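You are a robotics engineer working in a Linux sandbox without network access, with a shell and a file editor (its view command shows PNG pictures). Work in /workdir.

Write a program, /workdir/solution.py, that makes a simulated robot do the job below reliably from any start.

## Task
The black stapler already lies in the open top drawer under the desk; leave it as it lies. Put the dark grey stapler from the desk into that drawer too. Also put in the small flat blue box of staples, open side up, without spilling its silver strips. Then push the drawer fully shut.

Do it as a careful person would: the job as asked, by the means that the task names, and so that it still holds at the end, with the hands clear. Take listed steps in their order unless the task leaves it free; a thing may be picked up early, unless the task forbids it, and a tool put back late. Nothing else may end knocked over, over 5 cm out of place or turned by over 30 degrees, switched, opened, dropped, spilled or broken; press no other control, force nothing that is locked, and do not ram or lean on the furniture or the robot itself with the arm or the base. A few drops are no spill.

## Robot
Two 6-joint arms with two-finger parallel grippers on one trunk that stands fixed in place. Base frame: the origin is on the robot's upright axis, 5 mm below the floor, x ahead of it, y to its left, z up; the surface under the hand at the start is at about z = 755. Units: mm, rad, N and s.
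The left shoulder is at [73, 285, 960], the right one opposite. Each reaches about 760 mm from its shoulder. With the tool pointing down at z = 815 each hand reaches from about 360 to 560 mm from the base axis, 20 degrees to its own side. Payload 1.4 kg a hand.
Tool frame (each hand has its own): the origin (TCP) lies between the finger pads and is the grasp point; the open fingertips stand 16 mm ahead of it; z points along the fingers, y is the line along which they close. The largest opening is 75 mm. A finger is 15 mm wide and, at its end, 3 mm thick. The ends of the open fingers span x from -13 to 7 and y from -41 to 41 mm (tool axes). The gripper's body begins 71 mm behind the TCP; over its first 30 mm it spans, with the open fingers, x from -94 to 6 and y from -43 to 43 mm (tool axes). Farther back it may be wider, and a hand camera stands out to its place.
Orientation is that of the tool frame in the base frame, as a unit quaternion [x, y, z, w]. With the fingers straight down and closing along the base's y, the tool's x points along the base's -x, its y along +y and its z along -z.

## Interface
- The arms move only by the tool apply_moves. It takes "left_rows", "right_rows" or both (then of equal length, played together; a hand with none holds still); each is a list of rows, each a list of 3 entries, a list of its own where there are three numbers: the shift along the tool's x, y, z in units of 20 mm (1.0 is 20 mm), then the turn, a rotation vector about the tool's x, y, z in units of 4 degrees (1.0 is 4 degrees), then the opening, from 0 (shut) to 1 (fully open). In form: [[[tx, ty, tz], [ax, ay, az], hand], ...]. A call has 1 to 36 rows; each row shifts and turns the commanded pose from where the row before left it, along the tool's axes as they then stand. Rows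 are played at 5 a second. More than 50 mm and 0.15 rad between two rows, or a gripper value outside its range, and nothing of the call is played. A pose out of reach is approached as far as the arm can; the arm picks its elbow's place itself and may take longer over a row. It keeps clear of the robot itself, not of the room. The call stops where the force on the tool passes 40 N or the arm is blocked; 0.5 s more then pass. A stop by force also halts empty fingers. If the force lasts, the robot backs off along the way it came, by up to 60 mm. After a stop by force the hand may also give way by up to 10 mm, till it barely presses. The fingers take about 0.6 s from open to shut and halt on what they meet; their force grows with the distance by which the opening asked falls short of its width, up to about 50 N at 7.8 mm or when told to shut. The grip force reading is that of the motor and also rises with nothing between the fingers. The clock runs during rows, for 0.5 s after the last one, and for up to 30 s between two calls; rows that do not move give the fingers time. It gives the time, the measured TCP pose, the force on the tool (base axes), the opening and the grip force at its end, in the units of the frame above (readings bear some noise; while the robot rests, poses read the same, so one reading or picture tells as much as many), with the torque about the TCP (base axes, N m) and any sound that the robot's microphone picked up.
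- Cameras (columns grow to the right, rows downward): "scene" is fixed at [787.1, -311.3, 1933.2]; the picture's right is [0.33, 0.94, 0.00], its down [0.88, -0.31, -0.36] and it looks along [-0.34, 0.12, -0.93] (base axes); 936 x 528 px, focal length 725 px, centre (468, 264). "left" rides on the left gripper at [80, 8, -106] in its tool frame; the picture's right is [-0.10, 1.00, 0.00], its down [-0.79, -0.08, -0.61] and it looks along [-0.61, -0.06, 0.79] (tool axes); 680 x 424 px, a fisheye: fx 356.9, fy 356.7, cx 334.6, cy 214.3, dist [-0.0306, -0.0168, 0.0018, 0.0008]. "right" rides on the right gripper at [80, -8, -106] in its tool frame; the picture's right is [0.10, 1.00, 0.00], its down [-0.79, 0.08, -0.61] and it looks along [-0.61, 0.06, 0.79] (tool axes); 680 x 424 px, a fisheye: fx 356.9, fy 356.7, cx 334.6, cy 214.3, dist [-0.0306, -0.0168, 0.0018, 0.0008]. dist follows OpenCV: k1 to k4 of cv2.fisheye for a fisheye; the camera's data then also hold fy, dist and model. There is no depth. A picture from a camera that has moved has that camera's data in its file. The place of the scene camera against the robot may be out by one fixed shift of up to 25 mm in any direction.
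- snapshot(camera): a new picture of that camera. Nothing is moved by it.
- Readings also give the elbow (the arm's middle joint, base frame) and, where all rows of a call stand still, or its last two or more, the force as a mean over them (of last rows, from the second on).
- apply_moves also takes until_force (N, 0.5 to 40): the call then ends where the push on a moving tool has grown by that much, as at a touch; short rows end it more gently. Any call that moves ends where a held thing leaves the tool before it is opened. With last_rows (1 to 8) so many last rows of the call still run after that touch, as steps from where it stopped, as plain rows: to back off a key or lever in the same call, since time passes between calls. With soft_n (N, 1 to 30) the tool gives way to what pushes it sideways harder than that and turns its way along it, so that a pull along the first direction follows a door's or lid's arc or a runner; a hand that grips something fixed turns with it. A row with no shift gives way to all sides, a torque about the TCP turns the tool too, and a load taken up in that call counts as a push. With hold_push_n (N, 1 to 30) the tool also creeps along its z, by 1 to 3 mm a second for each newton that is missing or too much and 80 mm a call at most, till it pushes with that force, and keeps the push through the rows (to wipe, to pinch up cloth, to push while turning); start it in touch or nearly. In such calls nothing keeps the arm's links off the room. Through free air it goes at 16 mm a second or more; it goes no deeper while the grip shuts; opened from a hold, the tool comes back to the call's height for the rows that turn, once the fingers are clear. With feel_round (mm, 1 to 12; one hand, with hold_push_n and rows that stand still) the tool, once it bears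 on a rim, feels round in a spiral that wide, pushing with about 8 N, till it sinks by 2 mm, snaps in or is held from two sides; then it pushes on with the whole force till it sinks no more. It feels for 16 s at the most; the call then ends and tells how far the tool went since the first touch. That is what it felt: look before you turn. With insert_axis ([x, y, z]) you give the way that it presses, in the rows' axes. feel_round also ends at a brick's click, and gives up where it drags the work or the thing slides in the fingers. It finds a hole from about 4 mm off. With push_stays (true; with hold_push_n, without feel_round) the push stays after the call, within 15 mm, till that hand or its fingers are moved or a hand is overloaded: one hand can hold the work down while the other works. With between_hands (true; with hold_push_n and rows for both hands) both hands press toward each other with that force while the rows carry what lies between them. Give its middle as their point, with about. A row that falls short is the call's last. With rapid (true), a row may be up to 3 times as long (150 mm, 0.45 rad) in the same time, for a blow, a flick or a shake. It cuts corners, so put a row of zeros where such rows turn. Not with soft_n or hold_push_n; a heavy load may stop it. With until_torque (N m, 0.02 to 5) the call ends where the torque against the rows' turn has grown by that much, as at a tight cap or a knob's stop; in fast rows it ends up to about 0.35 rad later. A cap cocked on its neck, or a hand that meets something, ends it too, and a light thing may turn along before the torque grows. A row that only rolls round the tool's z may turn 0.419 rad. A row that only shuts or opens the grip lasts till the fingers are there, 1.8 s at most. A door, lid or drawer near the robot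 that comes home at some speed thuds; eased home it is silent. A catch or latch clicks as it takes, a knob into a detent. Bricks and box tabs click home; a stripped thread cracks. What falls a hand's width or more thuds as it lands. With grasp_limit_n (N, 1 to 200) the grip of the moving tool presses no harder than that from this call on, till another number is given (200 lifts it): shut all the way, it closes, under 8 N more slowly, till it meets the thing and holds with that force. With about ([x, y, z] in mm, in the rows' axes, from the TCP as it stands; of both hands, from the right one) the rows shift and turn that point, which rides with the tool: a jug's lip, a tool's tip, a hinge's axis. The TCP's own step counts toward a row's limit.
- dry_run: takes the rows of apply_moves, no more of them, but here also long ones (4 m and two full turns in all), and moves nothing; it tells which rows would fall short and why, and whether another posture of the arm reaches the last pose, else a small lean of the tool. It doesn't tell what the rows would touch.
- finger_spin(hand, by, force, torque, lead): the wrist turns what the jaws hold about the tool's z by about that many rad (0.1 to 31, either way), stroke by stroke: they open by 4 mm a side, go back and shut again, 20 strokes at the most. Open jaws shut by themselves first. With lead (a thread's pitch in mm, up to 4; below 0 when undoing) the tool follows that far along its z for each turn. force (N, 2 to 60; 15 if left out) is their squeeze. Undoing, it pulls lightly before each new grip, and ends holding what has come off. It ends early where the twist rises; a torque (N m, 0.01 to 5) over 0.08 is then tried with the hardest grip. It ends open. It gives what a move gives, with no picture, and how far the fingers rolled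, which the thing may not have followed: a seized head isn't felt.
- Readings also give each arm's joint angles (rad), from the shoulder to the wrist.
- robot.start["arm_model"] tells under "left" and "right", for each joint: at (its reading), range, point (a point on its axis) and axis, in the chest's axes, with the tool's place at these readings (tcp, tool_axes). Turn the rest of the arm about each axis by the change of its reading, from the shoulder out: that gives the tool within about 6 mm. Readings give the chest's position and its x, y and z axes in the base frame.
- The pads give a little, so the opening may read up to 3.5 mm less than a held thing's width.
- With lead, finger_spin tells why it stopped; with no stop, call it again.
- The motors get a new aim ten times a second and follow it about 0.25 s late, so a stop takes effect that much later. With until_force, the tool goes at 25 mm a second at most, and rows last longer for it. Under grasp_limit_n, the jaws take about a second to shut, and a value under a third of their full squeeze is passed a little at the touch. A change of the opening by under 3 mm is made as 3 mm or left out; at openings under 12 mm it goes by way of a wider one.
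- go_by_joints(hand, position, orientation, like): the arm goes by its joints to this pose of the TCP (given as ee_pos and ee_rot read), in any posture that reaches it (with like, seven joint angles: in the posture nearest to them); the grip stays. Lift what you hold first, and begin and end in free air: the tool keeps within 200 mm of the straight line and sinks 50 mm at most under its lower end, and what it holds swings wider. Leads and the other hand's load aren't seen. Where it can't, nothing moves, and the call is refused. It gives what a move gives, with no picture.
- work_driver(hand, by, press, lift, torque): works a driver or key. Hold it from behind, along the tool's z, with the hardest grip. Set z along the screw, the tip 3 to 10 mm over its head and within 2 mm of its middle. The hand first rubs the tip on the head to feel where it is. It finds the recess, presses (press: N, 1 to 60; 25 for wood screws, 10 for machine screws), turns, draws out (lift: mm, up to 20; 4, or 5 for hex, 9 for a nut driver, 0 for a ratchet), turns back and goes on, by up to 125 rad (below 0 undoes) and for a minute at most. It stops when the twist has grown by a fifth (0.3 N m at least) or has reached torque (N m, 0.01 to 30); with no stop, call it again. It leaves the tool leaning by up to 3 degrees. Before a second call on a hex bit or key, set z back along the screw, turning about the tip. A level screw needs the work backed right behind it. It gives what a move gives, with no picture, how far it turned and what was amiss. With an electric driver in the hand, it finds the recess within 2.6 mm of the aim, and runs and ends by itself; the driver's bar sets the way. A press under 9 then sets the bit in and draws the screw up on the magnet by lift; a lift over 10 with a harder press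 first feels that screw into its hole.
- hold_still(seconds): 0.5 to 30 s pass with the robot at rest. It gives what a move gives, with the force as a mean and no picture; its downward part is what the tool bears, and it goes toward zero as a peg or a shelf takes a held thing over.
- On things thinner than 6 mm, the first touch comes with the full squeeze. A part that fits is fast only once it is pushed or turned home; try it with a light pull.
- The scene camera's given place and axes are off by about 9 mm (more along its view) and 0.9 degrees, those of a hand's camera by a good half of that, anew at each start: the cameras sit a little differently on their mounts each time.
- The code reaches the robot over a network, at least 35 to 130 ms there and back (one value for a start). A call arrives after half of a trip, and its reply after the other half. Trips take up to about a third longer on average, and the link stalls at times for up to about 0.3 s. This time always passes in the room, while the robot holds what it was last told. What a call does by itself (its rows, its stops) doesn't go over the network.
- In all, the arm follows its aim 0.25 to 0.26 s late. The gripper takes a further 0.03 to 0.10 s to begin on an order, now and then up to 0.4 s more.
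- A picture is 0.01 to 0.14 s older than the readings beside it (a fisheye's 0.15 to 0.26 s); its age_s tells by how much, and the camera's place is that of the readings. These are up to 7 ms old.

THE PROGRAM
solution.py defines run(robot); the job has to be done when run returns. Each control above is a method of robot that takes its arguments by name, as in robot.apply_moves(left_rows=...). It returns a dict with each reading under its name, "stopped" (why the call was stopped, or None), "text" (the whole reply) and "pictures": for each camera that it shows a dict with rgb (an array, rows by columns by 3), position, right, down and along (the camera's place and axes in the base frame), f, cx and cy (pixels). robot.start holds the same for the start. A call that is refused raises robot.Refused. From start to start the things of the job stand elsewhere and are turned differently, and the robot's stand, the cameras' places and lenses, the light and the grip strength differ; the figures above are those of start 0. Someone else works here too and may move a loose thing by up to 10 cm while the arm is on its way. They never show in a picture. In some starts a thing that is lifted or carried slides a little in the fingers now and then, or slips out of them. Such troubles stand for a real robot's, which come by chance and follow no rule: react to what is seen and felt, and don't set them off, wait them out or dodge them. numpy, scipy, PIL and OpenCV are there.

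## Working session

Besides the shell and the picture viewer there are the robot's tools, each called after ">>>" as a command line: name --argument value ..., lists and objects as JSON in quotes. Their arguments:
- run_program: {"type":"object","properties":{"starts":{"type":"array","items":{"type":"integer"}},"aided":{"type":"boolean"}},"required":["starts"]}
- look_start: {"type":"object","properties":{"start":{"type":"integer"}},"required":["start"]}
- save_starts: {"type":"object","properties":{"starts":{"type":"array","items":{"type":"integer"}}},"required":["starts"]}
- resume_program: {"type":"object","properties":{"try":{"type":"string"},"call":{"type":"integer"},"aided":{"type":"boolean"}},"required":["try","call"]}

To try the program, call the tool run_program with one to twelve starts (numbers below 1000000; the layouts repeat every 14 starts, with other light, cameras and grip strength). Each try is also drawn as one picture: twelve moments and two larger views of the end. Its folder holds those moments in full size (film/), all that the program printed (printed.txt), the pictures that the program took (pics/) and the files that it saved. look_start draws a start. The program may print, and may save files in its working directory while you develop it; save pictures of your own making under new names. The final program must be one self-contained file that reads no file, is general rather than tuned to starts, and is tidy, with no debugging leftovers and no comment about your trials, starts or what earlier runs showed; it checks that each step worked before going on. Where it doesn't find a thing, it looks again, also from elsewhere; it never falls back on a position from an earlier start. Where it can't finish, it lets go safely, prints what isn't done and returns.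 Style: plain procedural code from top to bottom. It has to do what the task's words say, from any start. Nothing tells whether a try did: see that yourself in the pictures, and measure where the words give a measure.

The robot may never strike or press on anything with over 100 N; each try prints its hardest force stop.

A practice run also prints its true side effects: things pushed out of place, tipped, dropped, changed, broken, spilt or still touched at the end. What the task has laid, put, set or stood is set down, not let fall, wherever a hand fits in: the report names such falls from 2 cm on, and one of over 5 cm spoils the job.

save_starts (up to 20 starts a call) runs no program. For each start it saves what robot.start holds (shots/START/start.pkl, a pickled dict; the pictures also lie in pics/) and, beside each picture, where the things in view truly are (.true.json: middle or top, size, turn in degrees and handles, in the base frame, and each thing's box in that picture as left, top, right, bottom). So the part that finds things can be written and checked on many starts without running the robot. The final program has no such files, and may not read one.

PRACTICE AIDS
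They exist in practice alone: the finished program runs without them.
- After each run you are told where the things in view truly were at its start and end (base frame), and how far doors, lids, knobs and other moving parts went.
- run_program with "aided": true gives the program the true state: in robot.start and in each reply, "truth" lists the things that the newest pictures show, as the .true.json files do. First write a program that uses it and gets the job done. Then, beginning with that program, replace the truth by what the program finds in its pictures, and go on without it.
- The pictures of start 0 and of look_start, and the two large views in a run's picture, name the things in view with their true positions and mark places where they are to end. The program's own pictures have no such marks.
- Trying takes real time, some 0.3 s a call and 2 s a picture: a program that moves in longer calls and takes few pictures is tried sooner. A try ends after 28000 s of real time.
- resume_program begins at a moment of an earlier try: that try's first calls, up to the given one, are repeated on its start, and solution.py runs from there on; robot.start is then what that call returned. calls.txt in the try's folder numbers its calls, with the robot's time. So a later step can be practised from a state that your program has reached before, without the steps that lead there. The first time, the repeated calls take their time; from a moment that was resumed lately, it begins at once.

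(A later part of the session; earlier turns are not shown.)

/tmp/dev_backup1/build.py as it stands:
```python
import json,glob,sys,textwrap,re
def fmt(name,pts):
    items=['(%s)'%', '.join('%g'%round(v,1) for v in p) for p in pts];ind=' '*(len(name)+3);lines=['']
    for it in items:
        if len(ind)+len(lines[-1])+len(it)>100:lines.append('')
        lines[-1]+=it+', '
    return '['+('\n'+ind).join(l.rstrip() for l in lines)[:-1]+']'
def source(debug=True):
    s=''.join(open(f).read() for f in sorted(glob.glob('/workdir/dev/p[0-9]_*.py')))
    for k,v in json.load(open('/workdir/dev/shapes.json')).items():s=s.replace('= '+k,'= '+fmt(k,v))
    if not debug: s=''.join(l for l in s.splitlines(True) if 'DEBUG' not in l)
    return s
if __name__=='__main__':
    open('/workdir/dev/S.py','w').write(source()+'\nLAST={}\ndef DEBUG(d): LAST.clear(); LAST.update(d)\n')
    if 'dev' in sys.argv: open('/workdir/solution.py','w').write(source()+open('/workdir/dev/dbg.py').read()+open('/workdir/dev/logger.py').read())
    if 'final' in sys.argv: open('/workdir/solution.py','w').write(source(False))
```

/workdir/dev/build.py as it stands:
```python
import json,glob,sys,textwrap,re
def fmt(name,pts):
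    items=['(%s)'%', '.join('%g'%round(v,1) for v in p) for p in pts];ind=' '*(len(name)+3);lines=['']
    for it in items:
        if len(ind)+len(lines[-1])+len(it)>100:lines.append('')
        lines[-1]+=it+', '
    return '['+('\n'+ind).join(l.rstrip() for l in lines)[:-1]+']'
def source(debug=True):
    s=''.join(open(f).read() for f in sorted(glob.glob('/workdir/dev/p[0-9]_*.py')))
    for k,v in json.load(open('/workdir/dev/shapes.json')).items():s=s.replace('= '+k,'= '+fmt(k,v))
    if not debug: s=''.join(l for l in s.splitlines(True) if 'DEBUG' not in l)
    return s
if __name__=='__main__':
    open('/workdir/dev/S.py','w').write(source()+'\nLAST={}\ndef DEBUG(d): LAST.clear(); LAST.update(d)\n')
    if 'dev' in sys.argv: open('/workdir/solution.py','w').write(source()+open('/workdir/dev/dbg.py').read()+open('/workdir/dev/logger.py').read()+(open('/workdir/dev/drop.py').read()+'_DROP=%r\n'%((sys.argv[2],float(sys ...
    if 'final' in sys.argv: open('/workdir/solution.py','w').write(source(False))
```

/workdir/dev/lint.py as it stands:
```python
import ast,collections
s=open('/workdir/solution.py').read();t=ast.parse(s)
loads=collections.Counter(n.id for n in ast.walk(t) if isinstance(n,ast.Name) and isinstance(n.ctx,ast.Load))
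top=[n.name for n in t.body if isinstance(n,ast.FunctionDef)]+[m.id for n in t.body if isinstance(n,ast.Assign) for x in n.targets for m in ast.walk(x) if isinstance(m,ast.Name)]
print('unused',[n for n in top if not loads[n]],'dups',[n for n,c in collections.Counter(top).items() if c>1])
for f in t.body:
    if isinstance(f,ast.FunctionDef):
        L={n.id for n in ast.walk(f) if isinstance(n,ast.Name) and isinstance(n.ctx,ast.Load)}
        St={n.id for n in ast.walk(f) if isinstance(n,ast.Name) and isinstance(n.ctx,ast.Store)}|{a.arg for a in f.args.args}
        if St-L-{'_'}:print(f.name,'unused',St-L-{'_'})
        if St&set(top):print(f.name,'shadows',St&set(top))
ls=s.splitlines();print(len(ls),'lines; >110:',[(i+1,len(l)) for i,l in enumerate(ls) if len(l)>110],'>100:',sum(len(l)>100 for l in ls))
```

```bash
cd /workdir; for s in 300 311 500; do echo == $s; grep -E "DROP|BRING|PLAN|not between|touch_down" runs/032_start$s/out.txt | cut -c1-170; done; sed -n '/DROP/,$p' runs/032_start300/out.txt | grep -v steer | head -50 | cut -c1-170
```

```text
== 300
5 PLAN stapler False ('left', 67, [-24.0, 0.0, 16.0, -0.0, 30.0, 0.0], [-81.6, 74.1, 16.0, -0.0, 30.0, 0.0])
5 PLAN stapler True ('right', 62, [0.0, 0.0, 16.0, -0.0, -6.0, 0.0], [-294.0, -234.0, 296.0, 45.0, -6.0, 0.0])
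18 touch_down right [-258.0, -293.2, 296.3, -86.0, -5.9, -0.1] err [0.3, 0.1, 0.5, -0.1, 0.1, 0.3] gap 66.1 F [1.7, -1.4, 0.0]
30 touch_down right [-294.0, -234.0, 296.0, 45.0, -6.0, 0.0] err [-0.6, -0.2, -1.6, -0.1, -0.1, -0.0] gap 40.0 F [0.2, 0.8, -3.3]
BRING True
34 PLAN stapler False ('left', 32, [0.0, 0.0, 16.0, -0.0, -12.0, 0.0], [-13.6, 85.1, 16.0, -135.0, -12.0, 0.0])
47 touch_down left [-293.5, -233.4, 295.5, 45.4, -12.1, -0.1] err [1.1, -1.0, 1.1, -0.1, 0.3, 0.0] gap 66.1 F [-2.2, 4.5, 2.5]
63 touch_down left [-13.6, 85.1, 16.0, -135.0, -12.0, 0.0] err [-0.0, -0.3, 3.3, 0.1, 1.0, -0.2] gap 40.0 F [7.9, -5.9, -10.2]
BRING True
67 PLAN box False ('right', 12, [0.0, 0.0, 16.0, -0.0, 18.0, 0.0], [-79.6, -57.9, 16.0, -0.0, 18.0, 0.0])
79 touch_down right [-89.8, -265.8, 296.1, -0.0, 17.9, 0.0] err [-1.2, 0.9, -1.2, 0.3, -0.2, -0.2] gap 74.8 F [1.2, 0.9, 1.9]
DROP at [-80.0, -59.8, 25.5, -0.0, 17.7, -0.3]
91 touch_down right [-79.6, -57.9, 17.1, 0.0, 18.0, 0.0] err [1.0, 2.0, -8.3, -0.1, 0.4, 0.3] gap 74.8 F [0.7, 1.2, -0.6]
BRING True
The box is not between the fingers; looking for it.
96 PLAN box False ('right', 13, [-15.0, 0.0, 16.0, -0.0, 12.0, 0.0], [-94.6, -57.9, 16.0, -0.0, 12.0, 0.0])
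107 touch_down right [-99.2, -62.2, 16.3, 1.3, 12.2, 0.2] err [-1.5, -1.1, -1.4, 0.3, -0.1, -0.3] gap 74.8 F [7.4, 6.4, -4.3]
121 touch_down right [-94.6, -57.9, 18.1, 0.0, 12.0, 0.0] err [-2.6, -2.6, 0.9, 0.1, -0.4, -0.1] gap 64.7 F [-0.7, -1.3, 1.7]
BRING True
== 311
5 PLAN stapler False ('right', 19, [24.0, -0.0, 16.0, 180.0, 0.0, 0.0], [-70.6, -57.9, 16.0, -0.0, 0.0, 0.0])
18 touch_down right [-240.8, -277.8, 295.8, -100.2, 0.0, 0.5] err [0.1, 1.7, 0.1, 0.0, 0.1, 0.1] gap 65.8 F [2.3, -1.0, -2.3]
32 touch_down right [-70.6, -57.9, 22.0, -0.0, 0.0, 0.0] err [1.5, 1.3, 0.9, 0.0, 0.0, -0.1] gap 40.6 F [-0.1, 0.2, -0.5]
BRING True
36 PLAN box False ('right', 5, [0.0, 0.0, 16.0, -0.0, 12.0, 0.0], [-57.6, 41.1, 16.0, 75.0, 12.0, 0.0])
46 touch_down right [-90.9, -266.0, 296.0, -0.3, 11.6, 0.1] err [1.4, -1.1, -0.6, 0.1, 0.3, -0.1] gap 75.1 F [0.5, -0.3, 1.8]
DROP at [-56.9, 41.5, 32.3, 75.1, 11.9, -0.0]
58 touch_down right [-57.6, 41.1, 23.4, 75.0, 12.0, 0.0] err [1.5, -1.5, -7.6, -0.1, 0.3, -0.3] gap 74.8 F [-0.7, -0.9, 0.6]
BRING True
The box is not between the fingers; looking for it.
63 PLAN box False ('right', 4, [0.0, 0.0, 16.0, -0.0, 12.0, 0.0], [-57.6, 41.1, 16.0, 75.0, 12.0, 0.0])
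75 touch_down right [-59.8, 41.4, 15.7, 75.2, 12.2, -0.2] err [-1.3, 1.5, 1.8, 0.1, -0.1, -0.1] gap 74.8 F [5.5, 4.6, -2.7]
90 touch_down right [-57.6, 41.1, 16.7, 75.0, 12.0, 0.0] err [-2.5, 1.2, -2.0, 0.2, -0.4, 0.3] gap 64.7 F [6.0, 3.4, -3.2]
BRING True
== 500
5 PLAN stapler False ('right', 16, [0.0, 0.0, 16.0, 180.0, 0.0, 0.0], [-57.6, -68.9, 16.0, -0.0, 0.0, 0.0])
18 touch_down right [-197.6, -396.9, 295.6, 28.0, -0.1, 0.0] err [0.6, -0.9, 0.2, 0.1, 0.2, 0.1] gap 66.0 F [1.5, 0.4, -1.2]
31 touch_down right [-57.6, -68.9, 16.0, -0.0, 0.0, 0.0] err [-1.2, -1.2, -0.0, -0.1, -0.4, -0.2] gap 39.9 F [10.1, 4.0, -8.2]
BRING True
35 PLAN box False ('right', 5, [0.0, 0.0, 16.0, -0.0, 12.0, 0.0], [-79.6, 52.1, 16.0, -0.0, 12.0, 0.0])
47 touch_down right [-88.6, -265.6, 295.4, 0.0, 11.7, 0.0] err [-0.7, -1.0, -0.3, -0.0, -0.3, -0.1] gap 75.0 F [1.5, -1.4, 1.8]
DROP at [-81.4, 51.6, 25.3, 0.0, 11.8, -0.1]
59 touch_down right [-79.6, 52.1, 17.1, 0.0, 12.0, 0.0] err [2.0, 0.8, -7.8, -0.2, 0.2, 0.1] gap 74.7 F [5.8, 4.2, -6.2]
BRING True
The box is not between the fingers; looking for it.
64 PLAN box False ('right', 7, [-15.0, 0.0, 16.0, -0.0, 6.0, 0.0], [-94.6, 41.1, 16.0, -0.0, 6.0, 0.0])
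75 touch_down right [-99.4, 50.2, 16.5, 0.5, 6.2, 0.2] err [-2.8, -0.4, 0.4, -0.1, -0.3, 0.1] gap 74.7 F [4.1, 3.5, -2.6]
90 touch_down right [-94.6, 41.1, 17.6, 0.0, 6.0, 0.0] err [-3.0, -3.2, 1.2, -0.2, -0.4, -0.0] gap 64.5 F [5.3, 3.3, -1.0]
BRING True
DROP at [-80.0, -59.8, 25.5, -0.0, 17.7, -0.3]
91 touch_down right [-79.6, -57.9, 17.1, 0.0, 18.0, 0.0] err [1.0, 2.0, -8.3, -0.1, 0.4, 0.3] gap 74.8 F [0.7, 1.2, -0.6]
BRING True
The box is not between the fingers; looking for it.
95 look scene q 0.85 slid -1.5 []
     TRUE staple box [-77.0, -60.0, 6.0, -179.0, 0.0]
95  search box scene [([141.0, -113.0, 0.0], '0.30 0.65'), ([131.0, -122.0, 0.0], '0.26 0.65')]
95  spot box None 
96 look right q 0.60 slid -1.8 []
96  search box right [([-84.0, -62.0, 0.0], '0.97 0.56'), ([-74.0, -53.0, -0.0], '0.45 0.63')]
96  spot box ('box', [-83.7, -62.4, 0.1, 0.0, -0.0, 1.3]) silver 0.39
96 PLAN box False ('right', 13, [-15.0, 0.0, 16.0, -0.0, 12.0, 0.0], [-94.6, -57.9, 16.0, -0.0, 12.0, 0.0])
97 travel right [-98.7, -62.7, 85.0, 1.3, 12.0, 0.0] err [-1.4, -3.2, -6.4, 0.3, -0.6, 0.2] gap 74.8 F [-2.7, -1.6, 2.6]
98 look right q 0.72 slid -1.8 [('box', [-1.5, -0.3, -0.0, 0.0, 0.0, 0.1], '1.00 0.43')]
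98  search box right [([-85.0, -63.0, -0.0], '1.00 0.43')]
98  search box right [([-85.0, -63.0, -0.0], '1.00 0.43'), ([-76.0, -53.0, -0.0], '0.47 0.50')]
98  spot box None 
100 look right q 0.88 slid -2.0 [('box', [-2.3, 0.1, -0.0, -0.0, 0.0, 0.1], '1.00 0.29')]
100  search box right [([-86.0, -62.0, -0.0], '1.00 0.29')]
100  search box right [([118.0, -21.0, 0.0], '0.50 0.66'), ([113.0, -27.0, 0.0], '0.40 0.72')]
100  spot box None 
102 look right q 0.94 slid -2.1 [('box', [0.0, 0.0, 0.0, 0.0, 0.0, 0.0], '0.33 0.00')]
107 touch_down right [-99.2, -62.2, 16.3, 1.3, 12.2, 0.2] err [-1.5, -1.1, -1.4, 0.3, -0.1, -0.3] gap 74.8 F [7.4, 6.4, -4.3]
108 take right [-99.2, -62.2, 16.3, 1.3, 12.2, 0.2] err [0.4, -0.1, -1.3, 0.3, 0.4, -0.1] gap 64.7 F [-0.1, -0.2, 1.0]
110 HOLD box ([2.5, 0.0, -0.9, 0.1, -0.2, 0.1], '1.00')
     TRUE staple box [-85.0, -66.0, 42.0, -179.0, 1.0]
111 travel right [-94.6, -57.9, 149.9, 0.0, 12.0, 0.0] err [4.2, 3.7, 6.9, 0.0, 1.0, 0.3] gap 64.7 F [6.4, 3.6, -5.5]
112 HOLD box ([2.5, 0.3, 0.4, -0.4, -1.8, 0.2], '0.90')
     TRUE staple box [-76.0, -61.0, 131.0, -180.0, 1.0]
115 HOLD box ([1.9, 0.1, -1.8, -0.4, 0.1, 0.3], '0.95')
     TRUE staple box [-73.0, -57.0, 75.0, -180.0, 1.0]
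121 touch_down right [-94.6, -57.9, 18.1, 0.0, 12.0, 0.0] err [-2.6, -2.6, 0.9, 0.1, -0.4, -0.1] gap 64.7 F [-0.7, -1.3, 1.7]
BRING True
125 look right q 0.67 slid -4.5 [('box', [4.1, -1.9, 0.0, -0.0, -0.0, 2.3], '1.00 0.62')]
     TRUE staple box [-70.0, -58.0, 6.0, -178.0, 0.0]
125  search box right [([-75.0, -60.0, 0.0], '1.00 0.63')]
125  spot box ('box', [-75.5, -59.7, 0.0, 0.0, -0.0, 2.4]) silver 0.47
126 look scene q 0.86 slid -2.0 []
126  search box scene [([-75.0, -60.0, 0.0], '0.33 0.00')]
126  spot box None 
127 look right q 0.66 slid -2.3 []
127  search box right [([-76.0, -60.0, 0.0], '1.00 0.62')]
127  spot box ('box', [-75.6, -60.1, 0.0, 0.0, 0.0, 2.5]) silver 0.47
127 PUSH left [-55.0, 238.0, 64.0, -80.0, 50.0, 0.0] 341.0 risk 3
128 travel right [-279.6, -459.8, 494.4, -33.5, 5.7, 0.0] err [2.4, -1.1, -0.1, -0.2, -0.3, 0.1] gap 74.8 F [-4.3, 3.5, -2.6]
129 travel left [-55.0, 285.3, 64.0, -80.0, 50.0, 0.0] err [3.5, -3.8, -2.2, -0.7, 0.7, -0.4] gap 0.0 F [-3.0, -1.9, 5.6]
130 look left q 0.80 slid -3.1 []
131  push [-58.8, 255.0, 63.0, -80.3, 50.4, -0.6] F 1.2
132  push [-59.3, 200.4, 60.8, -79.2, 49.4, -1.2] F 4.0
133  push [-58.9, 138.7, 61.5, -79.4, 48.5, -0.3] F 3.1
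```

```bash
cd /workdir/dev; cat p3_vision.py
```

```text
# ---------------------------------------------------------------- calibration

# One vector holds all that the pictures calibrate; these are its parts.
DESK_PLACE, SLID, SCENE_MOUNT = slice(0, 4), 4, slice(5, 11)
ARM_PART = {hand: {"joints": slice(at, at + 6), "sag": slice(at + 6, at + 9),
                   "root": slice(at + 9, at + 12), "mount": slice(at + 12, at + 18)}
            for hand, at in (("right", 11), ("left", 29))}
ARM_DOUBT = np.r_[np.radians([0.7, 1, 1, 3.5, 2.5, 2.5, 0.06, 0.08, 0.4]), 7, 7, 7,
                  3.5, 3.5, 6, np.radians([0.4] * 3)]
FIRST_DOUBT = np.r_[30, 30, 12, 0.06, 8, 15, 15, 18, np.radians([0.8] * 3), ARM_DOUBT, ARM_DOUBT]
DRIFT = np.r_[FIRST_DOUBT[:SLID] / 100, 1, FIRST_DOUBT[SLID + 1:] / 100]
USUAL_SAG = np.radians([0.08, 0.03, 0.4])
JOINT_PLAY = np.radians([0.1, 0.12, 0.12, 0.25, 0.25, 0.25])
USUAL_FLOOR_HEIGHT = 470.0
STATE_SIZE = len(FIRST_DOUBT)


def desk_pose(state):
    x, y, z, yaw = state[DESK_PLACE]
    return shift(x, y, z) @ turn("z", yaw)


def read_joints(reading, hand):
    return np.delete(reading[hand + "_joint angles"], 2)


def read_pose(reading, hand):
    return make_pose(reading[hand + "_ee_pos"], Rotation.from_quat(reading[hand + "_ee_rot"]))


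def joint_errors(state, hand, joints):
    """How far the joints truly lie from their readings."""
    part = ARM_PART[hand]
    sag = (USUAL_SAG + state[part["sag"]]) * joint_loads(arm_frames(hand, joints))
    return state[part["joints"]] + np.r_[0, sag, 0, 0]


def arm_to_desk(job, hand, state=None):
    """From the frame in which an arm is reckoned to the desk frame. The tool's read position is
    nearly right in the posture that the arm starts in, whatever the errors of its joints."""
    state = job["state"] if state is None else state
    first = job["first joints"][hand]
    read, true = arm_frames(hand, np.array([first, first + joint_errors(state, hand, first)]))[-1]
    return invert(desk_pose(state)) @ shift(*(read[:3, 3] - true[:3, 3] + state[ARM_PART[hand]["root"]]))


def true_frames(job, hand, joints, state=None, play=0.0):
    """The arm's frames in the desk frame, for read joint angles."""
    state = job["state"] if state is None else state
    frames = arm_frames(hand, joints + joint_errors(state, hand, joints) + play)
    return arm_to_desk(job, hand, state) @ np.array(frames)


def tool_pose(job, hand):
    """Where the tool truly is now, in the desk frame."""
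    return true_frames(job, hand, read_joints(job["reading"], hand))[-1]


def pose_to_read(job, hand, pose):
    """What the tool's pose reads when it is truly at this pose of the desk frame."""
    joints, _ = solve_joints(hand, invert(arm_to_desk(job, hand)) @ pose)
    return arm_frames(hand, joints - joint_errors(job["state"], hand, joints))[-1]


# ---------------------------------------------------------------- pictures

def make_shot(camera, picture, reading):
    """A picture with its channels, its lens and the camera's mount on the room or on the tool."""
    rgb = cv2.GaussianBlur(picture["rgb"].astype(np.float32), (0, 0), 0.8)
    axes = np.array([picture["right"], picture["down"], picture["along"]]).T
    pose = make_pose(picture["position"], Rotation.from_matrix(axes))
    if camera != "scene":
        pose = invert(arm_frames(camera, read_joints(reading, camera))[-1]) @ pose
    red, blue = rgb[..., 0], rgb[..., 2]
    warmth = 150 * (red - blue) / (red + blue + 20)
    channels = [rgb.mean(2), 0.3 * warmth + 0.5 * (red - 0.8 * blue), red, red, warmth]
    return {"camera": camera, "reading": reading, "mount": pose, "channels": channels,
            "rgb": rgb,  # DEBUG
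            "focal": np.array([picture["f"], picture.get("fy", picture["f"])]),
            "centre": np.array([picture["cx"], picture["cy"]]), "size": np.array(rgb.shape[1::-1]),
            "fisheye": picture["dist"] if picture.get("model") == "fisheye" else None}


def take_shot(job, camera):
    picture = job["robot"].snapshot(camera=camera)["pictures"][camera]
    return make_shot(camera, picture, job["reading"])


def bent_angle(shot, angle):
    return angle * np.polyval(np.r_[shot["fisheye"][::-1], 1], angle**2)


def project(shot, points):
    """Pixels of points that are given in the camera's frame."""
    if shot["fisheye"] is None:
        flat = points[..., :2] / np.maximum(points[..., 2:], 1e-3)
    else:
        angle = np.arctan2(length(points[..., :2]), points[..., 2])
        flat = unit(points[..., :2]) * bent_angle(shot, np.minimum(angle, 1.6))[..., None]
    return flat * shot["focal"] + shot["centre"]


def sight_rays(shot, pixels):
    flat = (pixels - shot["centre"]) / shot["focal"]
    if shot["fisheye"] is None:
        return unit(np.concatenate([flat, np.ones_like(flat[..., :1])], -1))
    table = np.linspace(0, 1.6, 200)
    angle = np.interp(length(flat), bent_angle(shot, table), table)[..., None]
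    return np.concatenate([unit(flat) * np.sin(angle), np.cos(angle)], -1)


def in_picture(shot, pixels):
    inside = ((pixels > 5) & (pixels < shot["size"] - 6)).all(-1)
    if shot["fisheye"] is not None:
        inside &= length((pixels - shot["centre"]) / shot["focal"]) < 0.94
    return inside


def sample(image, pixels):
    return map_coordinates(image, [pixels[..., 1], pixels[..., 0]], order=1, mode="nearest")


def camera_pose(job, shot, state=None, play=0.0):
    """The camera's pose in the desk frame."""
    state = job["state"] if state is None else state
    camera = shot["camera"]
    if camera == "scene":
        return invert(desk_pose(state)) @ shot["mount"] @ from_vector(state[SCENE_MOUNT])
    tool = true_frames(job, camera, read_joints(shot["reading"], camera), state, play)[-1]
    return tool @ shot["mount"] @ from_vector(state[ARM_PART[camera]["mount"]])


def ray_hits(body, view, rays, grow=0.0):
    """How far the camera's rays go before they meet a solid (inf: they miss it)."""
    normals = body["faces"][:, :3] @ view[:3, :3].T
    height = body["faces"][:, 3] - normals @ view[:3, 3] - grow
    slope = rays @ normals.T + 1e-12
    enter = np.where(slope < 0, -height / slope, -np.inf).max(-1)
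    leave = np.where(slope > 0, -height / slope, np.inf).min(-1)
    return np.where((enter < leave) & (enter > 0), enter, np.inf)


def robot_hits(job, shot, view, rays):
    """The same for the robot's chest, mast and arms, but for the arm that bears the camera."""
    base = view @ invert(desk_pose(job["state"]))
    balls = [moved_balls(base, MAST_BALLS)]
    for hand in HANDS:
        if hand != shot["camera"]:
            frames = view @ true_frames(job, hand, read_joints(shot["reading"], hand))
            fingers = finger_balls(shot["reading"][hand + "_finger_gap"])
            balls += [arm_balls(frames), moved_balls(frames[-1], fingers)]
    balls = np.concatenate(balls)
    along = rays @ balls[:, :3].T
    met = (along > 0) & (length(balls[:, :3])**2 - along**2 < (balls[:, 3] + 12)**2)
    return np.minimum(np.where(met, along, np.inf).min(-1),
                      ray_hits(solid(block(*CHEST.T)), base, rays, 10))


# ---------------------------------------------------------------- matching outlines

def bodies_in(shot, things):
    """The rigid bodies that a picture is matched against, in the order that views_of keeps."""
    hand = [] if shot["camera"] == "scene" else [FINGERS[1], FINGERS[-1], PALM]
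    return [SHAPES[thing["name"]] for thing in things] + [DESK, DRAWER] + hand


def views_of(job, shot, things, values):
    """Each body's pose in the camera's frame. The values are the calibration, the play in the
    joints and, for each thing, a move from its expected pose along its own axes."""
    state, play, moves = np.split(values, [STATE_SIZE, STATE_SIZE + 6])
    desk = invert(camera_pose(job, shot, state, play))
    views, frames, hand = [desk, desk @ shift(y=-state[SLID])], {"desk": desk}, shot["camera"]
    if hand != "scene":
        tool = frames["tool"] = invert(shot["mount"] @ from_vector(state[ARM_PART[hand]["mount"]]))
        half = shot["reading"][hand + "_finger_gap"] / 2
        views += [tool @ shift(y=half), tool @ shift(y=-half), tool]
    return np.array([frames[thing["frame"]] @ thing["pose"] @ from_vector(move)
                     for thing, move in zip(things, moves.reshape(-1, 6))] + views)


def silhouette(shot, body, view, spacing):
    """Points on a solid's outline, with their pixels and the outward directions in the picture."""
    corners = apply(view, body["points"])
    hull = ConvexHull(np.r_[corners, np.zeros((1, 3))], qhull_options="QJ")
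    through_eye = (hull.simplices == len(corners)).any(1)
    start, end = corners[np.sort(hull.simplices[through_eye])[:, :2].T]
    spans = length(unit(start) - unit(end)) * shot["focal"][0] / spacing
    marks = np.arange(0.5, spans.sum())
    edge = np.searchsorted(np.cumsum(spans), marks)
    share = 1 - (np.cumsum(spans)[edge] - marks) / spans[edge]
    start, end, outward = start[edge], end[edge], hull.equations[through_eye, :3][edge]
    share = share * length(start) / (share * length(start) + (1 - share) * length(end))
    points = start + share[:, None] * (end - start)
    pixels = project(shot, points)
    normals = unit(project(shot, points + 0.1 * unit(end - start)) - pixels)[:, ::-1] * [1, -1]
    normals *= np.sign(((project(shot, points + 0.1 * outward) - pixels) * normals).sum(1))[:, None]
    keep = in_picture(shot, pixels)
    return points[keep], pixels[keep], normals[keep]


def outline(shot, bodies, views, spacings):
    """The visible outline points of all bodies, as a table of columns."""
    solids = [(k, part) for k, body in enumerate(bodies) for part in body]
    columns = []
    for k, part in solids:
        if part["contrast"] is None:
            continue
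        points, pixels, normals = silhouette(shot, part, views[k], spacings[k])
        beside = sight_rays(shot, pixels + 2 * normals)
        seen = np.ones(len(points), bool)
        for j, other in solids:
            if other is part:
                continue
            if part["group"] and part["group"] == other["group"]:
                seen &= np.isinf(ray_hits(other, views[j], beside))
            else:
                seen &= ray_hits(other, views[j], unit(points), 1.5) > length(points) - 12
        count = seen.sum()
        columns.append((np.full(count, k), apply(invert(views[k]), points[seen]), pixels[seen],
                        normals[seen] * -part["contrast"][1], np.full(count, part["contrast"][0])))
    return dict(zip(("body", "point", "pixel", "uphill", "channel"), map(np.concatenate, zip(*columns))))


def rows_of(table, which):
    return {name: column[which] for name, column in table.items()}


def points_of(edges, views):
    return apply(views[edges["body"]], edges["point"][:, None])[:, 0]


def find_edges(shot, edges, reach):
    """How far along its normal each outline point finds an edge of the right sense, and if it does."""
    steps = np.arange(-reach - 1.5, reach + 1.6, 0.5)
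    uphill = edges["uphill"][:, None, None]
    pixels = (edges["pixel"][:, None, None] + uphill * steps[:, None]
              + uphill[..., ::-1] * [1, -1] * np.array([-1.5, 0, 1.5])[:, None, None])
    profile = np.zeros((len(pixels), len(steps)))
    for k, image in enumerate(shot["channels"]):
        profile[edges["channel"] == k] = sample(image, pixels[edges["channel"] == k]).mean(1)
    rise = profile[:, 4:] - profile[:, :-4]
    rise = np.where(edges["channel"][:, None] == EITHER_WAY, abs(rise), rise)
    before, here, after, steps = rise[:, :-2], rise[:, 1:-1], rise[:, 2:], steps[3:-3]
    peaks = np.where((here >= before) & (here >= after) & (here > 4), here, 0)
    best = np.arange(len(peaks)), np.argmax(peaks * np.exp(-0.5 * (steps / reach)**2), 1)
    fine = 0.25 * (before - after)[best] / np.minimum((before - 2 * here + after)[best], -1e-6)
    found = peaks[best] > 0
    return np.where(found, steps[best[1]] + fine, reach), found


DIRECTIONS = 12


def direction_bin(vectors):
    turns = np.arctan2(vectors[..., 1], vectors[..., 0]) / (2 * np.pi)
    return np.round(turns * DIRECTIONS).astype(int) % DIRECTIONS


def edge_distances(shot):
    """For each channel and direction, every pixel's distance to the nearest such edge."""
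    if "distances" not in shot:
        maps = []
        for channel, image in enumerate(shot["channels"]):
            smooth = cv2.GaussianBlur(image, (0, 0), 1.0)
            dx, dy = cv2.Sobel(smooth, -1, 1, 0), cv2.Sobel(smooth, -1, 0, 1)
            edge = cv2.Canny(dx.astype(np.int16), dy.astype(np.int16), 18, 36, L2gradient=True) > 0
            slope = np.hypot(dx, dy)
            for angle in np.arange(DIRECTIONS) * 2 * np.pi / DIRECTIONS:
                rise = dx * np.cos(angle) + dy * np.sin(angle)
                such = edge & ((abs(rise) if channel == EITHER_WAY else rise) > 0.88 * slope)
                maps.append(cv2.distanceTransform((~such).astype(np.uint8), cv2.DIST_L2, 3))
        shot["distances"] = np.minimum(maps, 255).astype(np.uint8)
    return shot["distances"]


def edge_support(shot, channel, uphill, pixels, slack):
    """From 1 where an edge of the right direction passes through a pixel to 0 at the slack."""
    column, row = np.moveaxis(np.clip(np.round(pixels), 0, shot["size"] - 1).astype(int), -1, 0)
    distance = edge_distances(shot)[channel * DIRECTIONS + direction_bin(uphill), row, column]
    return np.maximum(1 - distance / slack, 0) * in_picture(shot, pixels)


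def linearise(job, shot, things, values, spread):
    """The outline at these values, and how its pixels move with each value."""
    views = views_of(job, shot, things, values)
    edges = outline(shot, bodies_in(shot, things), views, [5] * len(things) + [10, 7, 5, 5, 5])
    points = points_of(edges, views)
    edges = rows_of(edges, robot_hits(job, shot, views[len(things)], unit(points)) > length(points))
    index = np.arange(len(values))
    own = [SCENE_MOUNT] if shot["camera"] == "scene" else ARM_PART[shot["camera"]].values()
    flow = np.zeros((len(edges["body"]), 2, len(values)))
    for k in np.concatenate([index[:SLID + 1], index[STATE_SIZE:]] + [index[part] for part in own]):
        step = 1e-3 * spread[k]
        moved = views_of(job, shot, things, values + step * (index == k))
        flow[..., k] = (project(shot, points_of(edges, moved)) - edges["pixel"]) / step
    return edges, flow


def rough_step(shot, edges, flow, doubt):
    """A random search, narrowing round by round, for the change that lays the outline on edges."""
    root = np.linalg.cholesky(doubt)
    _, _, modes = np.linalg.svd((flow @ root).reshape(-1, len(root)), full_matrices=False)
    basis = root @ modes[:14].T
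    motion = (flow @ basis).reshape(-1, basis.shape[1])
    random = np.random.default_rng(0)
    mean, spread = np.zeros(basis.shape[1]), 1.4 * np.eye(basis.shape[1])
    for _ in range(10):
        scatter = np.sqrt(np.mean((motion @ spread * motion).sum(1)))
        if scatter < 1.5:
            break
        tries = random.multivariate_normal(mean, spread, 1000)
        pixels = edges["pixel"] + (tries @ motion.T).reshape(len(tries), -1, 2)
        score = edge_support(shot, edges["channel"], edges["uphill"], pixels, 3 + 0.5 * scatter).mean(1)
        best = tries[np.argsort(0.002 * (tries**2).sum(1) - score)[:60]]
        mean, spread = best.mean(0), 0.9 * np.cov(best.T) + 0.1 * spread
    return basis @ mean


def match(job, shot, things=(), learn=True):
    """Fits the calibration and the things (each a name, a frame, an expected pose and its doubt)
    to a picture. Gives the share of the furniture's outline that was found, and the things with
    their fitted pose, the share of their outline that was found and how much of it is in view."""
    extra = np.concatenate([JOINT_PLAY] + [thing["doubt"] for thing in things])
    prior, doubt = np.r_[job["state"], 0 * extra], block_diag(job["doubt"], np.diag(extra**2))
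    spread, belief = np.sqrt(np.diag(doubt)), np.linalg.inv(doubt)
    values = prior + rough_step(shot, *linearise(job, shot, things, prior, spread), doubt)
    for reach in (8, 5, 3, 3):
        edges, flow = linearise(job, shot, things, values, spread)
        offset, found = find_edges(shot, edges, reach)
        slope = (flow * edges["uphill"][..., None]).sum(1)
        step = np.zeros(len(values))
        for scale in np.linspace(reach / 2, max(reach / 5, 0.7), 5):
            weight = found / (1 + ((offset - slope @ step) / scale)**2)**2 / 1.5**2
            sureness = belief + slope.T * weight @ slope
            step = np.linalg.solve(sureness, slope.T * weight @ offset - belief @ (values - prior))
        values = values + step
    on_edge = found & (abs(offset - slope @ step) < 1.5)
    furniture = np.isin(edges["body"] - len(things), (0, 1))
    quality = on_edge[furniture].sum() / max(furniture.sum(), 20)
    views, fitted = views_of(job, shot, things, values), []
    edges["pixel"] = project(shot, points_of(edges, views))
    for k, thing in enumerate(things):
        mine, move = edges["body"] == k, values[STATE_SIZE + 6:].reshape(-1, 6)[k]
        slack = max(1.5, 1.8 * shot["focal"][0] / length(views[k][:3, 3]))
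        offset, found = find_edges(shot, rows_of(edges, mine), slack + 1.5)
        on_edge[mine] = found & (abs(offset) < slack)
        corners = project(shot, apply(views[k], CORNERS[thing["name"]])).astype(np.float32)
        whole = cv2.arcLength(cv2.convexHull(corners), True) / 5
        fitted.append({**thing, "pose": thing["pose"] @ from_vector(move),
                       "found": share_found(thing["name"], rows_of(edges, mine), on_edge[mine]),
                       "in view": mine.sum() / whole})
    if learn and quality > 0.55:
        job["state"] = values[:STATE_SIZE]
        job["doubt"] = np.linalg.inv(sureness)[:STATE_SIZE, :STATE_SIZE] + np.diag(DRIFT**2)
    shot["view"] = views[len(things)]
    DEBUG(locals())
    return quality, fitted


def share_found(name, edges, on_edge):
    """How much of a thing's outline lies on edges. Its worst side and its label count most."""
    x, y = (edges["point"][:, :2] / SIZE[name][:2]).T
    label = edges["channel"] == GREY
    sides = [on_edge[side & ~label] for side in (x > abs(y), -x > abs(y), y > abs(x), -y > abs(x))]
    worst = min((side.sum() + 1) / (len(side) + 1) for side in sides)
    share = (2 * on_edge.sum() / max(len(on_edge), 8) + worst) / 3
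    return 0.6 * share + 0.4 * on_edge[label].mean() if label.sum() > 3 else share


def find_desk(job, shot):
    """Looks for the desk with its open drawer anywhere in front of the robot."""
    # Each line has two ends, the way to its brighter side, a channel and a number of points.
    lines = [((-198, 196, FRONT_TOP), (203, 196, FRONT_TOP), (0, -1, 0), WOOD, 14),
             ((-198, 170, FRONT_TOP), (203, 170, FRONT_TOP), (0, 1, 0), WOOD, 10),
             ((-198, CABINET_FRONT, 145), (203, CABINET_FRONT, 145), (0, -1, 0), WOOD, 8),
             ((-300, DESK_EDGE, DESK_TOP), (DESK_END, DESK_EDGE, DESK_TOP), (0, -1, 0), GREY, 10),
             ((DESK_END, DESK_EDGE, DESK_TOP), (DESK_END, -400, DESK_TOP), (-1, 0, 0), GREY, 3),
             ((-85, HANDLE_FRONT, HANDLE_TOP), (77, HANDLE_FRONT, HANDLE_TOP), (0, -1, 0), GREY, 6),
             ((-198, 180, FRONT_TOP), (-198, 195, FRONT_TOP), (1, 0, 0), WOOD, 3),
             ((203, 180, FRONT_TOP), (203, 195, FRONT_TOP), (-1, 0, 0), WOOD, 3)]
    points = np.concatenate([np.linspace(start, end, count) for start, end, _, _, count in lines])
    _, _, uphill, channel, counts = zip(*lines)
    uphill, channel = np.repeat(uphill, counts, 0), np.repeat(channel, counts)
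    x, y = grid(np.arange(250, 760, 15), np.arange(-400, 500, 15))
    guesses = []
    for yaw in np.radians(np.arange(-60, 120, 3)):
        views = invert(shot["mount"]) @ shift(x, y, USUAL_FLOOR_HEIGHT) @ turn("z", yaw)
        pixels = project(shot, apply(views, points))
        slopes = project(shot, apply(views, points + uphill)) - pixels
        score = edge_support(shot, channel, slopes, pixels, shot["focal"][0] / 45).mean(1)
        guesses.append((score.max(), x[score.argmax()], y[score.argmax()], yaw))
    results = []
    for _, x, y, yaw in sorted(guesses, reverse=True)[:8]:
        candidate = {**job, "state": np.zeros(STATE_SIZE), "doubt": np.diag(FIRST_DOUBT**2)}
        candidate["state"][DESK_PLACE] = x, y, USUAL_FLOOR_HEIGHT, yaw
        results.append((match(candidate, shot)[0], candidate))
        if results[-1][0] > 0.85:
            break
    quality, candidate = max(results, key=lambda result: result[0])
    if quality > 0.65:
        job.update(candidate)
    return quality > 0.65
```

```bash
cd /workdir/dev; cat p5_plan.py
```

```text
# ---------------------------------------------------------------- room for the arm

# A stance is a tool pose as six numbers: x, y and z in the desk frame, the yaw of the way that the
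# hand faces, the tilt of the fingers from straight down toward that way, and a lean to the side.
UP = np.array([0, 0, 1.0, 0, 0, 0])
STANCE_SCALE = np.array([1, 1, 1, 150, 150, 150])
AMPLE = 45.0


def stance_pose(stance):
    x, y, z, yaw, tilt, lean = np.moveaxis(stance, -1, 0)
    return shift(x, y, z) @ turn("z", yaw) @ turn("x", lean) @ turn("y", np.pi - tilt)


def yaw_of(pose):
    return np.arctan2(-pose[..., 0, 1], pose[..., 1, 1])


def stance_of(pose):
    tilt, lean = np.arctan2(-pose[..., 2, 0], -pose[..., 2, 2]), np.arcsin(np.clip(pose[..., 2, 1], -1, 1))
    return np.concatenate([pose[..., :3, 3], np.stack([yaw_of(pose), tilt, lean], -1)], -1)


def above(stance, height):
    """The stance drawn back upward, in the plane between its fingers."""
    return stance + height * np.r_[(turn("z", stance[3]) @ turn("x", stance[5]))[:3, 2], 0, 0, 0]


def stance_now(job, hand):
    return stance_of(tool_pose(job, hand))


def obstacle(x, y, z, pose=np.eye(4)):
    """A box, as the way from the desk frame to its middle and its half sizes."""
    low, high = np.array([x, y, z], float).T
    return invert(pose @ shift(*(low + high) / 2)), (high - low) / 2


def thing_obstacle(name, pose):
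    grow = 10 if name == "black stapler" else 0
    x, y, z = SIZE[name] / [2, 2, 1] + grow
    return obstacle((-x, x), (-y, y), (0, z), pose)


def drawer_obstacles(slid):
    """The drawer's sides, its front and its key, when it has slid in by so much."""
    pose = shift(y=-slid)
    return [obstacle((-158, -DRAWER_HALF), (-200, 180), (-20, WALL_TOP), pose),
            obstacle((DRAWER_HALF, 160), (-200, 180), (-20, WALL_TOP), pose),
            obstacle((-200, 204), (DRAWER_FRONT, 195), (-26, FRONT_TOP), pose),
            obstacle((-170, -136), (135, 245), (90, 126), pose)]


def handle_obstacle(slid):
    return obstacle((-86, 78), (195, HANDLE_FRONT), (HANDLE_BOTTOM, HANDLE_TOP), shift(y=-slid))


def fixed_obstacles(job):
    """The cabinet, the wall, the back of the desk, the chair and the robot's chest."""
    return [obstacle((-200, 205), (-700, CABINET_FRONT), (-500, CABINET_TOP)),
            obstacle((250, 600), (-900, 900), (-500, 1500)),
            obstacle((-900, 250), (-1200, -640), (0, 900)),
            obstacle((-900, 250), (300, 900), (-500, 0)),
            obstacle((-900, 250), (660, 1200), (0, 480)),
            obstacle(CHEST[:, 0], CHEST[:, 1], (0, CHEST[1, 2]), invert(desk_pose(job["state"])))]


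def surfaces(job):
    """The desk top and the drawer's floor, which fingertips and things may touch."""
    return [obstacle((-900, 250), (-900, DESK_EDGE), (210, DESK_TOP)),
            obstacle((-158, 160), (-200, 180), (-200, 0), shift(y=-job["state"][SLID]))]


def obstacles(job, but=None):
    """All that nothing may touch, but for one of the things."""
    slid = job["state"][SLID]
    things = [thing_obstacle(name, pose) for name, pose in job["things"].items() if name != but]
    return fixed_obstacles(job) + drawer_obstacles(slid) + [handle_obstacle(slid)] + things + job["felt"]


def clearance(balls, boxes):
    """Each ball's distance from the nearest box, up to an ample one."""
    flat = balls.reshape(-1, 4)
    free = np.full(len(flat), AMPLE)
    for to_box, half in boxes:
        outside = abs(apply(to_box, flat[:, :3])) - half
        farthest = np.maximum(np.maximum(outside[:, 0], outside[:, 1]), outside[:, 2])
        near = np.flatnonzero(farthest - flat[:, 3] < free)
        distance = length(np.maximum(outside[near], 0)) + np.minimum(farthest[near], 0)
        free[near] = np.minimum(free[near], distance - flat[near, 3])
    return free.reshape(balls.shape[:-1])


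def thing_balls(name):
    x, y, z = SIZE[name]
    return np.transpose(grid(np.linspace(-x / 2, x / 2, int(x / 30) + 2),
                             np.linspace(-y / 2, y / 2, int(y / 50) + 2), (2, z - 2), (1,)))


def joints_at(job, hand, stances):
    """The arm's joint angles at these stances, and its reach to spare."""
    tools = invert(arm_to_desk(job, hand)) @ stance_pose(stances)
    return solve_joints(hand, tools, job["state"][ARM_PART[hand]["joints"]])


def covered_arm(job, hand, joints):
    to_desk = arm_to_desk(job, hand)
    return arm_balls([to_desk @ frame for frame in arm_frames(hand, joints)])


def risk(free):
    """What a clearance costs in a plan: 100 at a touch and next to nothing at 25 mm."""
    return 100 * np.exp(-np.maximum(free, -50) / 5)


def stance_risks(job, hand, stances, gap, boxes):
    """The risk of standing at each stance, from the arm's limits and from what is around it."""
    joints, spare = joints_at(job, hand, stances)
    risks, good = np.full(len(stances), np.inf), spare > 2
    arm = clearance(covered_arm(job, hand, joints[good]), boxes + surfaces(job))
    fingers = clearance(moved_balls(stance_pose(stances[good]), finger_balls(gap)), boxes)
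    risks[good] = risk(1.5 * spare[good]) + risk(arm.min(-1)) + risk(fingers.min(-1))
    return risks


def fall_harm(job, poses):
    """What it would cost if the held thing fell from each pose: little from low over the bare desk,
    more over the drawer, and most over another thing, the cabinet's front or the floor."""
    x, y, z = np.moveaxis(poses[..., :3, 3], -1, 0)
    lowered = shift(z=DESK_TOP - z) @ poses
    others = [thing_obstacle(name, pose) for name, pose in job["things"].items()]
    beside = clearance(moved_balls(lowered, thing_balls(job["held"]["name"])), others).min(-1)
    off_desk = np.clip((y - DESK_EDGE + 30) / 30, 0, 1)
    off_middle = np.maximum(abs(x) - 60, 0) / 10 + np.clip((CABINET_FRONT + 50 - y) / 30, 0, 1)
    return np.clip(5 - beside / 3, 0, 5) + off_desk * (0.5 + off_middle) + np.maximum(z - DESK_TOP, 0) / 100


def room_to_hang(job, poses):
    """The held thing's clearance at each pose, should it have slid down to the fingertips."""
    name = job["held"]["name"]
    return clearance(moved_balls(shift(z=-0.8 * SIZE[name][2]) @ poses, thing_balls(name)), obstacles(job))


def stances_along(way, shares, scale):
    """The stances at these shares of a way's length."""
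    gone = np.r_[0, length(np.diff(way, axis=0) * scale).cumsum()]
    return np.transpose([np.interp(shares * gone[-1], gone, column) for column in way.T])


def way_costs(job, hand, ways):
    """What each way costs by its length, its lack of clearance and the harm of a fall."""
    held, tools = job["held"], stance_pose(ways)
    own = finger_balls(job["reading"][hand + "_finger_gap"] if held else FULL_GAP * job["opening"][hand])
    if held:
        own = np.r_[own, moved_balls(held["pose"], thing_balls(held["name"]))]
    joints, spare = joints_at(job, hand, ways)
    balls = np.concatenate([covered_arm(job, hand, joints), moved_balls(tools, own)], -2)
    free = np.concatenate([clearance(balls, obstacles(job) + surfaces(job)), 3 * spare[..., None]], -1)
    if held:
        free = np.concatenate([free, room_to_hang(job, tools @ held["pose"]) + 17], -1)
    steps = length(np.diff(ways, axis=1, prepend=ways[:, :1]) * STANCE_SCALE)
    gone = steps.cumsum(1)[..., None]
    wanted = np.minimum(free[:, :1] + gone / 4, free[:, -1:] + (gone[:, -1:] - gone) / 4)
    lack = np.maximum(np.minimum(wanted, 32) - free, 0).max(-1)
    harm = fall_harm(job, tools @ held["pose"]) if held else 0
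    DEBUG(locals())
    return (steps * (1 + lack / 4 + harm)).sum(1) + 30 * lack.max(1)


def bend_way(job, hand, corners, spread):
    """Smooths a rough way and bends it by a random search. Gives its cost and its stances."""
    shares = (1 - np.cos(np.linspace(0, np.pi, 33))) / 2
    waves = np.sin(np.pi * np.outer(shares, (1, 2, 3)))
    line = stances_along(np.array(corners), shares, STANCE_SCALE)
    line[1:-1] = (line[:-2] + line[1:-1] + line[2:]) / 3
    random = np.random.default_rng(0)
    best = mean = np.zeros((3, 6))
    spread = np.outer([1, 0.6, 0.3], spread)
    for _ in range(10):
        bends = np.r_[[best, mean], mean + spread * random.standard_normal((70, 3, 6))]
        costs = way_costs(job, hand, line + waves @ bends)
        good = bends[np.argsort(costs)[:9]]
        best, mean, spread = good[0], good.mean(0), (spread + 2 * good.std(0)) / 3
        if costs.min() < 1.02 * length((line[-1] - line[0]) * STANCE_SCALE) + 1:
            break
    return costs.min(), line + waves @ best


def plan_way(job, hand, end):
    """A way of stances from where the tool is. A thing may go along the desk's edge to the drawer."""
    ends = np.array([stance_now(job, hand), end])
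    out = ends[:, :2] - apply(arm_to_desk(job, hand), ARM_BASE[None] * [1, SIDE[hand], 1])[:, :2]
    heading = np.arctan2(out[:, 1], out[:, 0])
    ends[:, 3] = heading + wrap(ends[:, 3] - heading)
    choices = [bend_way(job, hand, ends, [60, 60, 70, 0.3, 0 if job["held"] else 0.15, 0])]
    if job["held"] and ends[0, 2] > DESK_TOP > ends[1, 2]:
        (x, _, z, _, tilt, _), yaw = ends[0], np.pi * np.round(ends[:, 3].mean() / np.pi)
        middle = np.clip(x, -55, 55)
        places = (x, DESK_EDGE - 35), (middle, DESK_EDGE - 35), (middle, CABINET_FRONT + 60)
        corners = [ends[0], *[(*place, z + 5, yaw, tilt, 0) for place in places], ends[1]]
        choices.append(bend_way(job, hand, corners, [20, 20, 25, 0.2, 0, 0]))
    way = min(choices, key=lambda choice: choice[0])[1]
    DEBUG(locals())
    return way


# ---------------------------------------------------------------- where and how to put a thing

DRAWER_ROOM = {"x": (-DRAWER_HALF, DRAWER_HALF), "y": (CABINET_FRONT, DRAWER_FRONT), "z": 0.0, "step": 11}
DESK_ROOM = {"x": (-420, 200), "y": (-450, DESK_EDGE + 8), "z": DESK_TOP, "step": 18}
OPEN_GAP = {name: min(size[1] + 24, FULL_GAP) for name, size in SIZE.items()}
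RELAY_COST = 25.0


def grasps_of(name):
    """The ways to hold a thing across its width, as the hand, its pose on the thing and a cost."""
    offsets = (0, -15, 15) if name == "box" else (0, -24, 24)
    return [{"hand": hand, "pose": stance_pose(np.array([offset, 0, FINGERTIP, 0, np.radians(tilt), 0])),
             "cost": abs(offset) / 4 + (tilt / (12 if tilt > 0 else 6))**2}
            for hand, offset, tilt in itertools.product(HANDS, offsets, range(-12, 31, 6))]


def free_places(job, name, room):
    """Poses at which the thing fits into a room, and the risk of each."""
    x, y, yaw = grid(np.arange(*room["x"], room["step"]), np.arange(*room["y"], room["step"]),
                     np.radians(np.arange(0, 180, 15)))
    poses = shift(x, y, room["z"]) @ turn("z", yaw)
    balls = moved_balls(poses, thing_balls(name))
    low, high = np.transpose([room["x"], room["y"]])
    free = np.minimum(np.minimum(balls[..., :2] - low, high - balls[..., :2]).min(-1),
                      clearance(balls, obstacles(job, name))).min(-1)
    return poses[free > 8], risk(free[free > 8])


def both_ways(poses):
    return np.array([poses, poses @ turn("z", np.pi)])


def overhangs(name, stances):
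    """Whether an open finger stands beyond the desk's edge, on which it may catch as it shuts."""
    outer = stances[..., 1] + OPEN_GAP[name] / 2 * abs(np.cos(stances[..., 3]))
    return (stances[..., 2] > DESK_TOP) & (outer > DESK_EDGE - 8)


def holding_risks(job, name, grasps, poses):
    """The risk of each grasp (last axis) on the thing at each of a stack of poses."""
    boxes, flat = obstacles(job, name), poses.reshape(-1, 4, 4)
    risks = []
    for grasp in grasps:
        hand, stances = grasp["hand"], stance_of(flat @ grasp["pose"])
        _, spare_above = joints_at(job, hand, stances + 110 * UP)
        risks.append(stance_risks(job, hand, stances, OPEN_GAP[name], boxes)
                     + risk(2 * spare_above + 5) + 20 * overhangs(name, stances))
    return np.transpose(risks).reshape(poses.shape[:-2] + (len(grasps),))


def ways_to_take(job, name, grasps):
    """For each grasp the least risk of taking the thing where it lies, the end to take it from and
    how to lean the hand for it. A stapler that is taken with a lean rolls into line as it is gripped."""
    flips, leans = grid((0, np.pi), np.radians((0, -8, 8, -15, 15) if name != "box" else (0,)))
    flips, leaned = turn("z", flips), shift(z=25 + 28 * abs(leans)) @ turn("x", leans) @ shift(z=-25)
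    risks = holding_risks(job, name, grasps, job["things"][name] @ leaned @ flips)
    risks += 150 * abs(leans)[:, None]
    return risks.min(0), flips[risks.argmin(0)], leaned[risks.argmin(0)]


def routes_into_drawer(job, name, relay):
    """The best route to each part of the drawer. With relay, a route may lead over a spot on the
    desk where the thing is taken anew, by either hand. A route names its first move."""
    grasps = grasps_of(name)
    costs = np.array([grasp["cost"] for grasp in grasps])
    at_start, flips, leans = ways_to_take(job, name, grasps)
    taking = having = at_start + costs
    if relay:
        spots, spot_risks = free_places(job, name, DESK_ROOM)
        at_spot = holding_risks(job, name, grasps, both_ways(spots))
        bringing = taking + at_spot.min(0) + spot_risks[:, None]
        retaking = bringing.min(1, keepdims=True) + at_spot.min(0) + costs + RELAY_COST
        having = np.minimum(taking, retaking.min(0))
    places, place_risks = free_places(job, name, DRAWER_ROOM)
    useful = np.flatnonzero(having < having.min() + 60)
    if len(useful) == 0 or len(places) == 0:
        return []
    routes, ends = {}, both_ways(places)
    at_end = holding_risks(job, name, [grasps[k] for k in useful], ends)
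    totals = having[useful] + at_end + place_risks[:, None]
    if not relay:
        totals += 2 * abs(wrap(yaw_of(ends)[..., None] - yaw_of(job["things"][name] @ flips[useful])))
    least = totals.min(2)
    for way, place in sorted(zip(*np.nonzero(least < 300)), key=lambda at: least[at]):
        first = last = useful[totals[way, place].argmin()]
        goal = end = ends[way, place]
        part = (*(end[:2, 3] // 22), yaw_of(end) // 0.5)
        if part in routes:
            continue
        if having[last] < taking[last]:
            spot = retaking[:, last].argmin()
            first = bringing[spot].argmin()
            goal = both_ways(spots[spot])[at_spot[:, spot, first].argmin()]
        routes[part] = {"risk": least[way, place], "end": end, "last tool": end @ grasps[last]["pose"],
                        "hand": grasps[first]["hand"], "grasp": flips[first] @ grasps[first]["pose"],
                        "lean": leans[first], "goal": goal @ flips[first]}
    return list(routes.values())


def add_box_risks(name, routes, box_routes):
    """Adds to each route of the stapler the risk of the best route that it leaves for the box."""
    risks, ends, tools = (np.array([route[key] for route in box_routes])
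                          for key in ("risk", "end", "last tool"))
    balls = np.concatenate([moved_balls(ends, thing_balls("box")),
                            moved_balls(tools, np.r_[finger_balls(FULL_GAP), HAND_BALLS])], 1)
    for route in routes:
        free = clearance(balls, [thing_obstacle(name, route["end"])]).min(1)
        route["risk"] += (risks + risk(free - 6)).min()


def plan_move(job, name):
    """The next move of a thing. The stapler's place is chosen so that the box gets a good one too."""
    best = None
    for relay in (False, True):
        routes = routes_into_drawer(job, name, relay)
        box_to_come = name != "box" and lies_on_desk(job, "box")
        later = routes_into_drawer(job, "box", relay) if box_to_come else []
        if box_to_come and not later and not relay:
            continue
        if later:
            add_box_risks(name, routes, later)
        best = min(routes, key=lambda route: route["risk"], default=None)
        DEBUG(locals())
        if best and best["risk"] < RELAY_COST + 10:
            break
    return best


def lies_on_desk(job, name):
    return name in job["things"] and area_of(job["things"][name]) is ON_DESK
```

```bash
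cd /workdir/dev; python3 build.py final; python3 lint.py; grep -n -i -E "truth|debug|open\(|pickle|start [0-9]|trial" ../solution.py | head; cp ../solution.py final_033.py; md5sum ../solution.py
```

```text
unused ['run'] dups ['SHAPES']
1600 lines; >110: [] >100: 45
bd17edf356d0cebcc2a317eea15abdf6  ../solution.py
```

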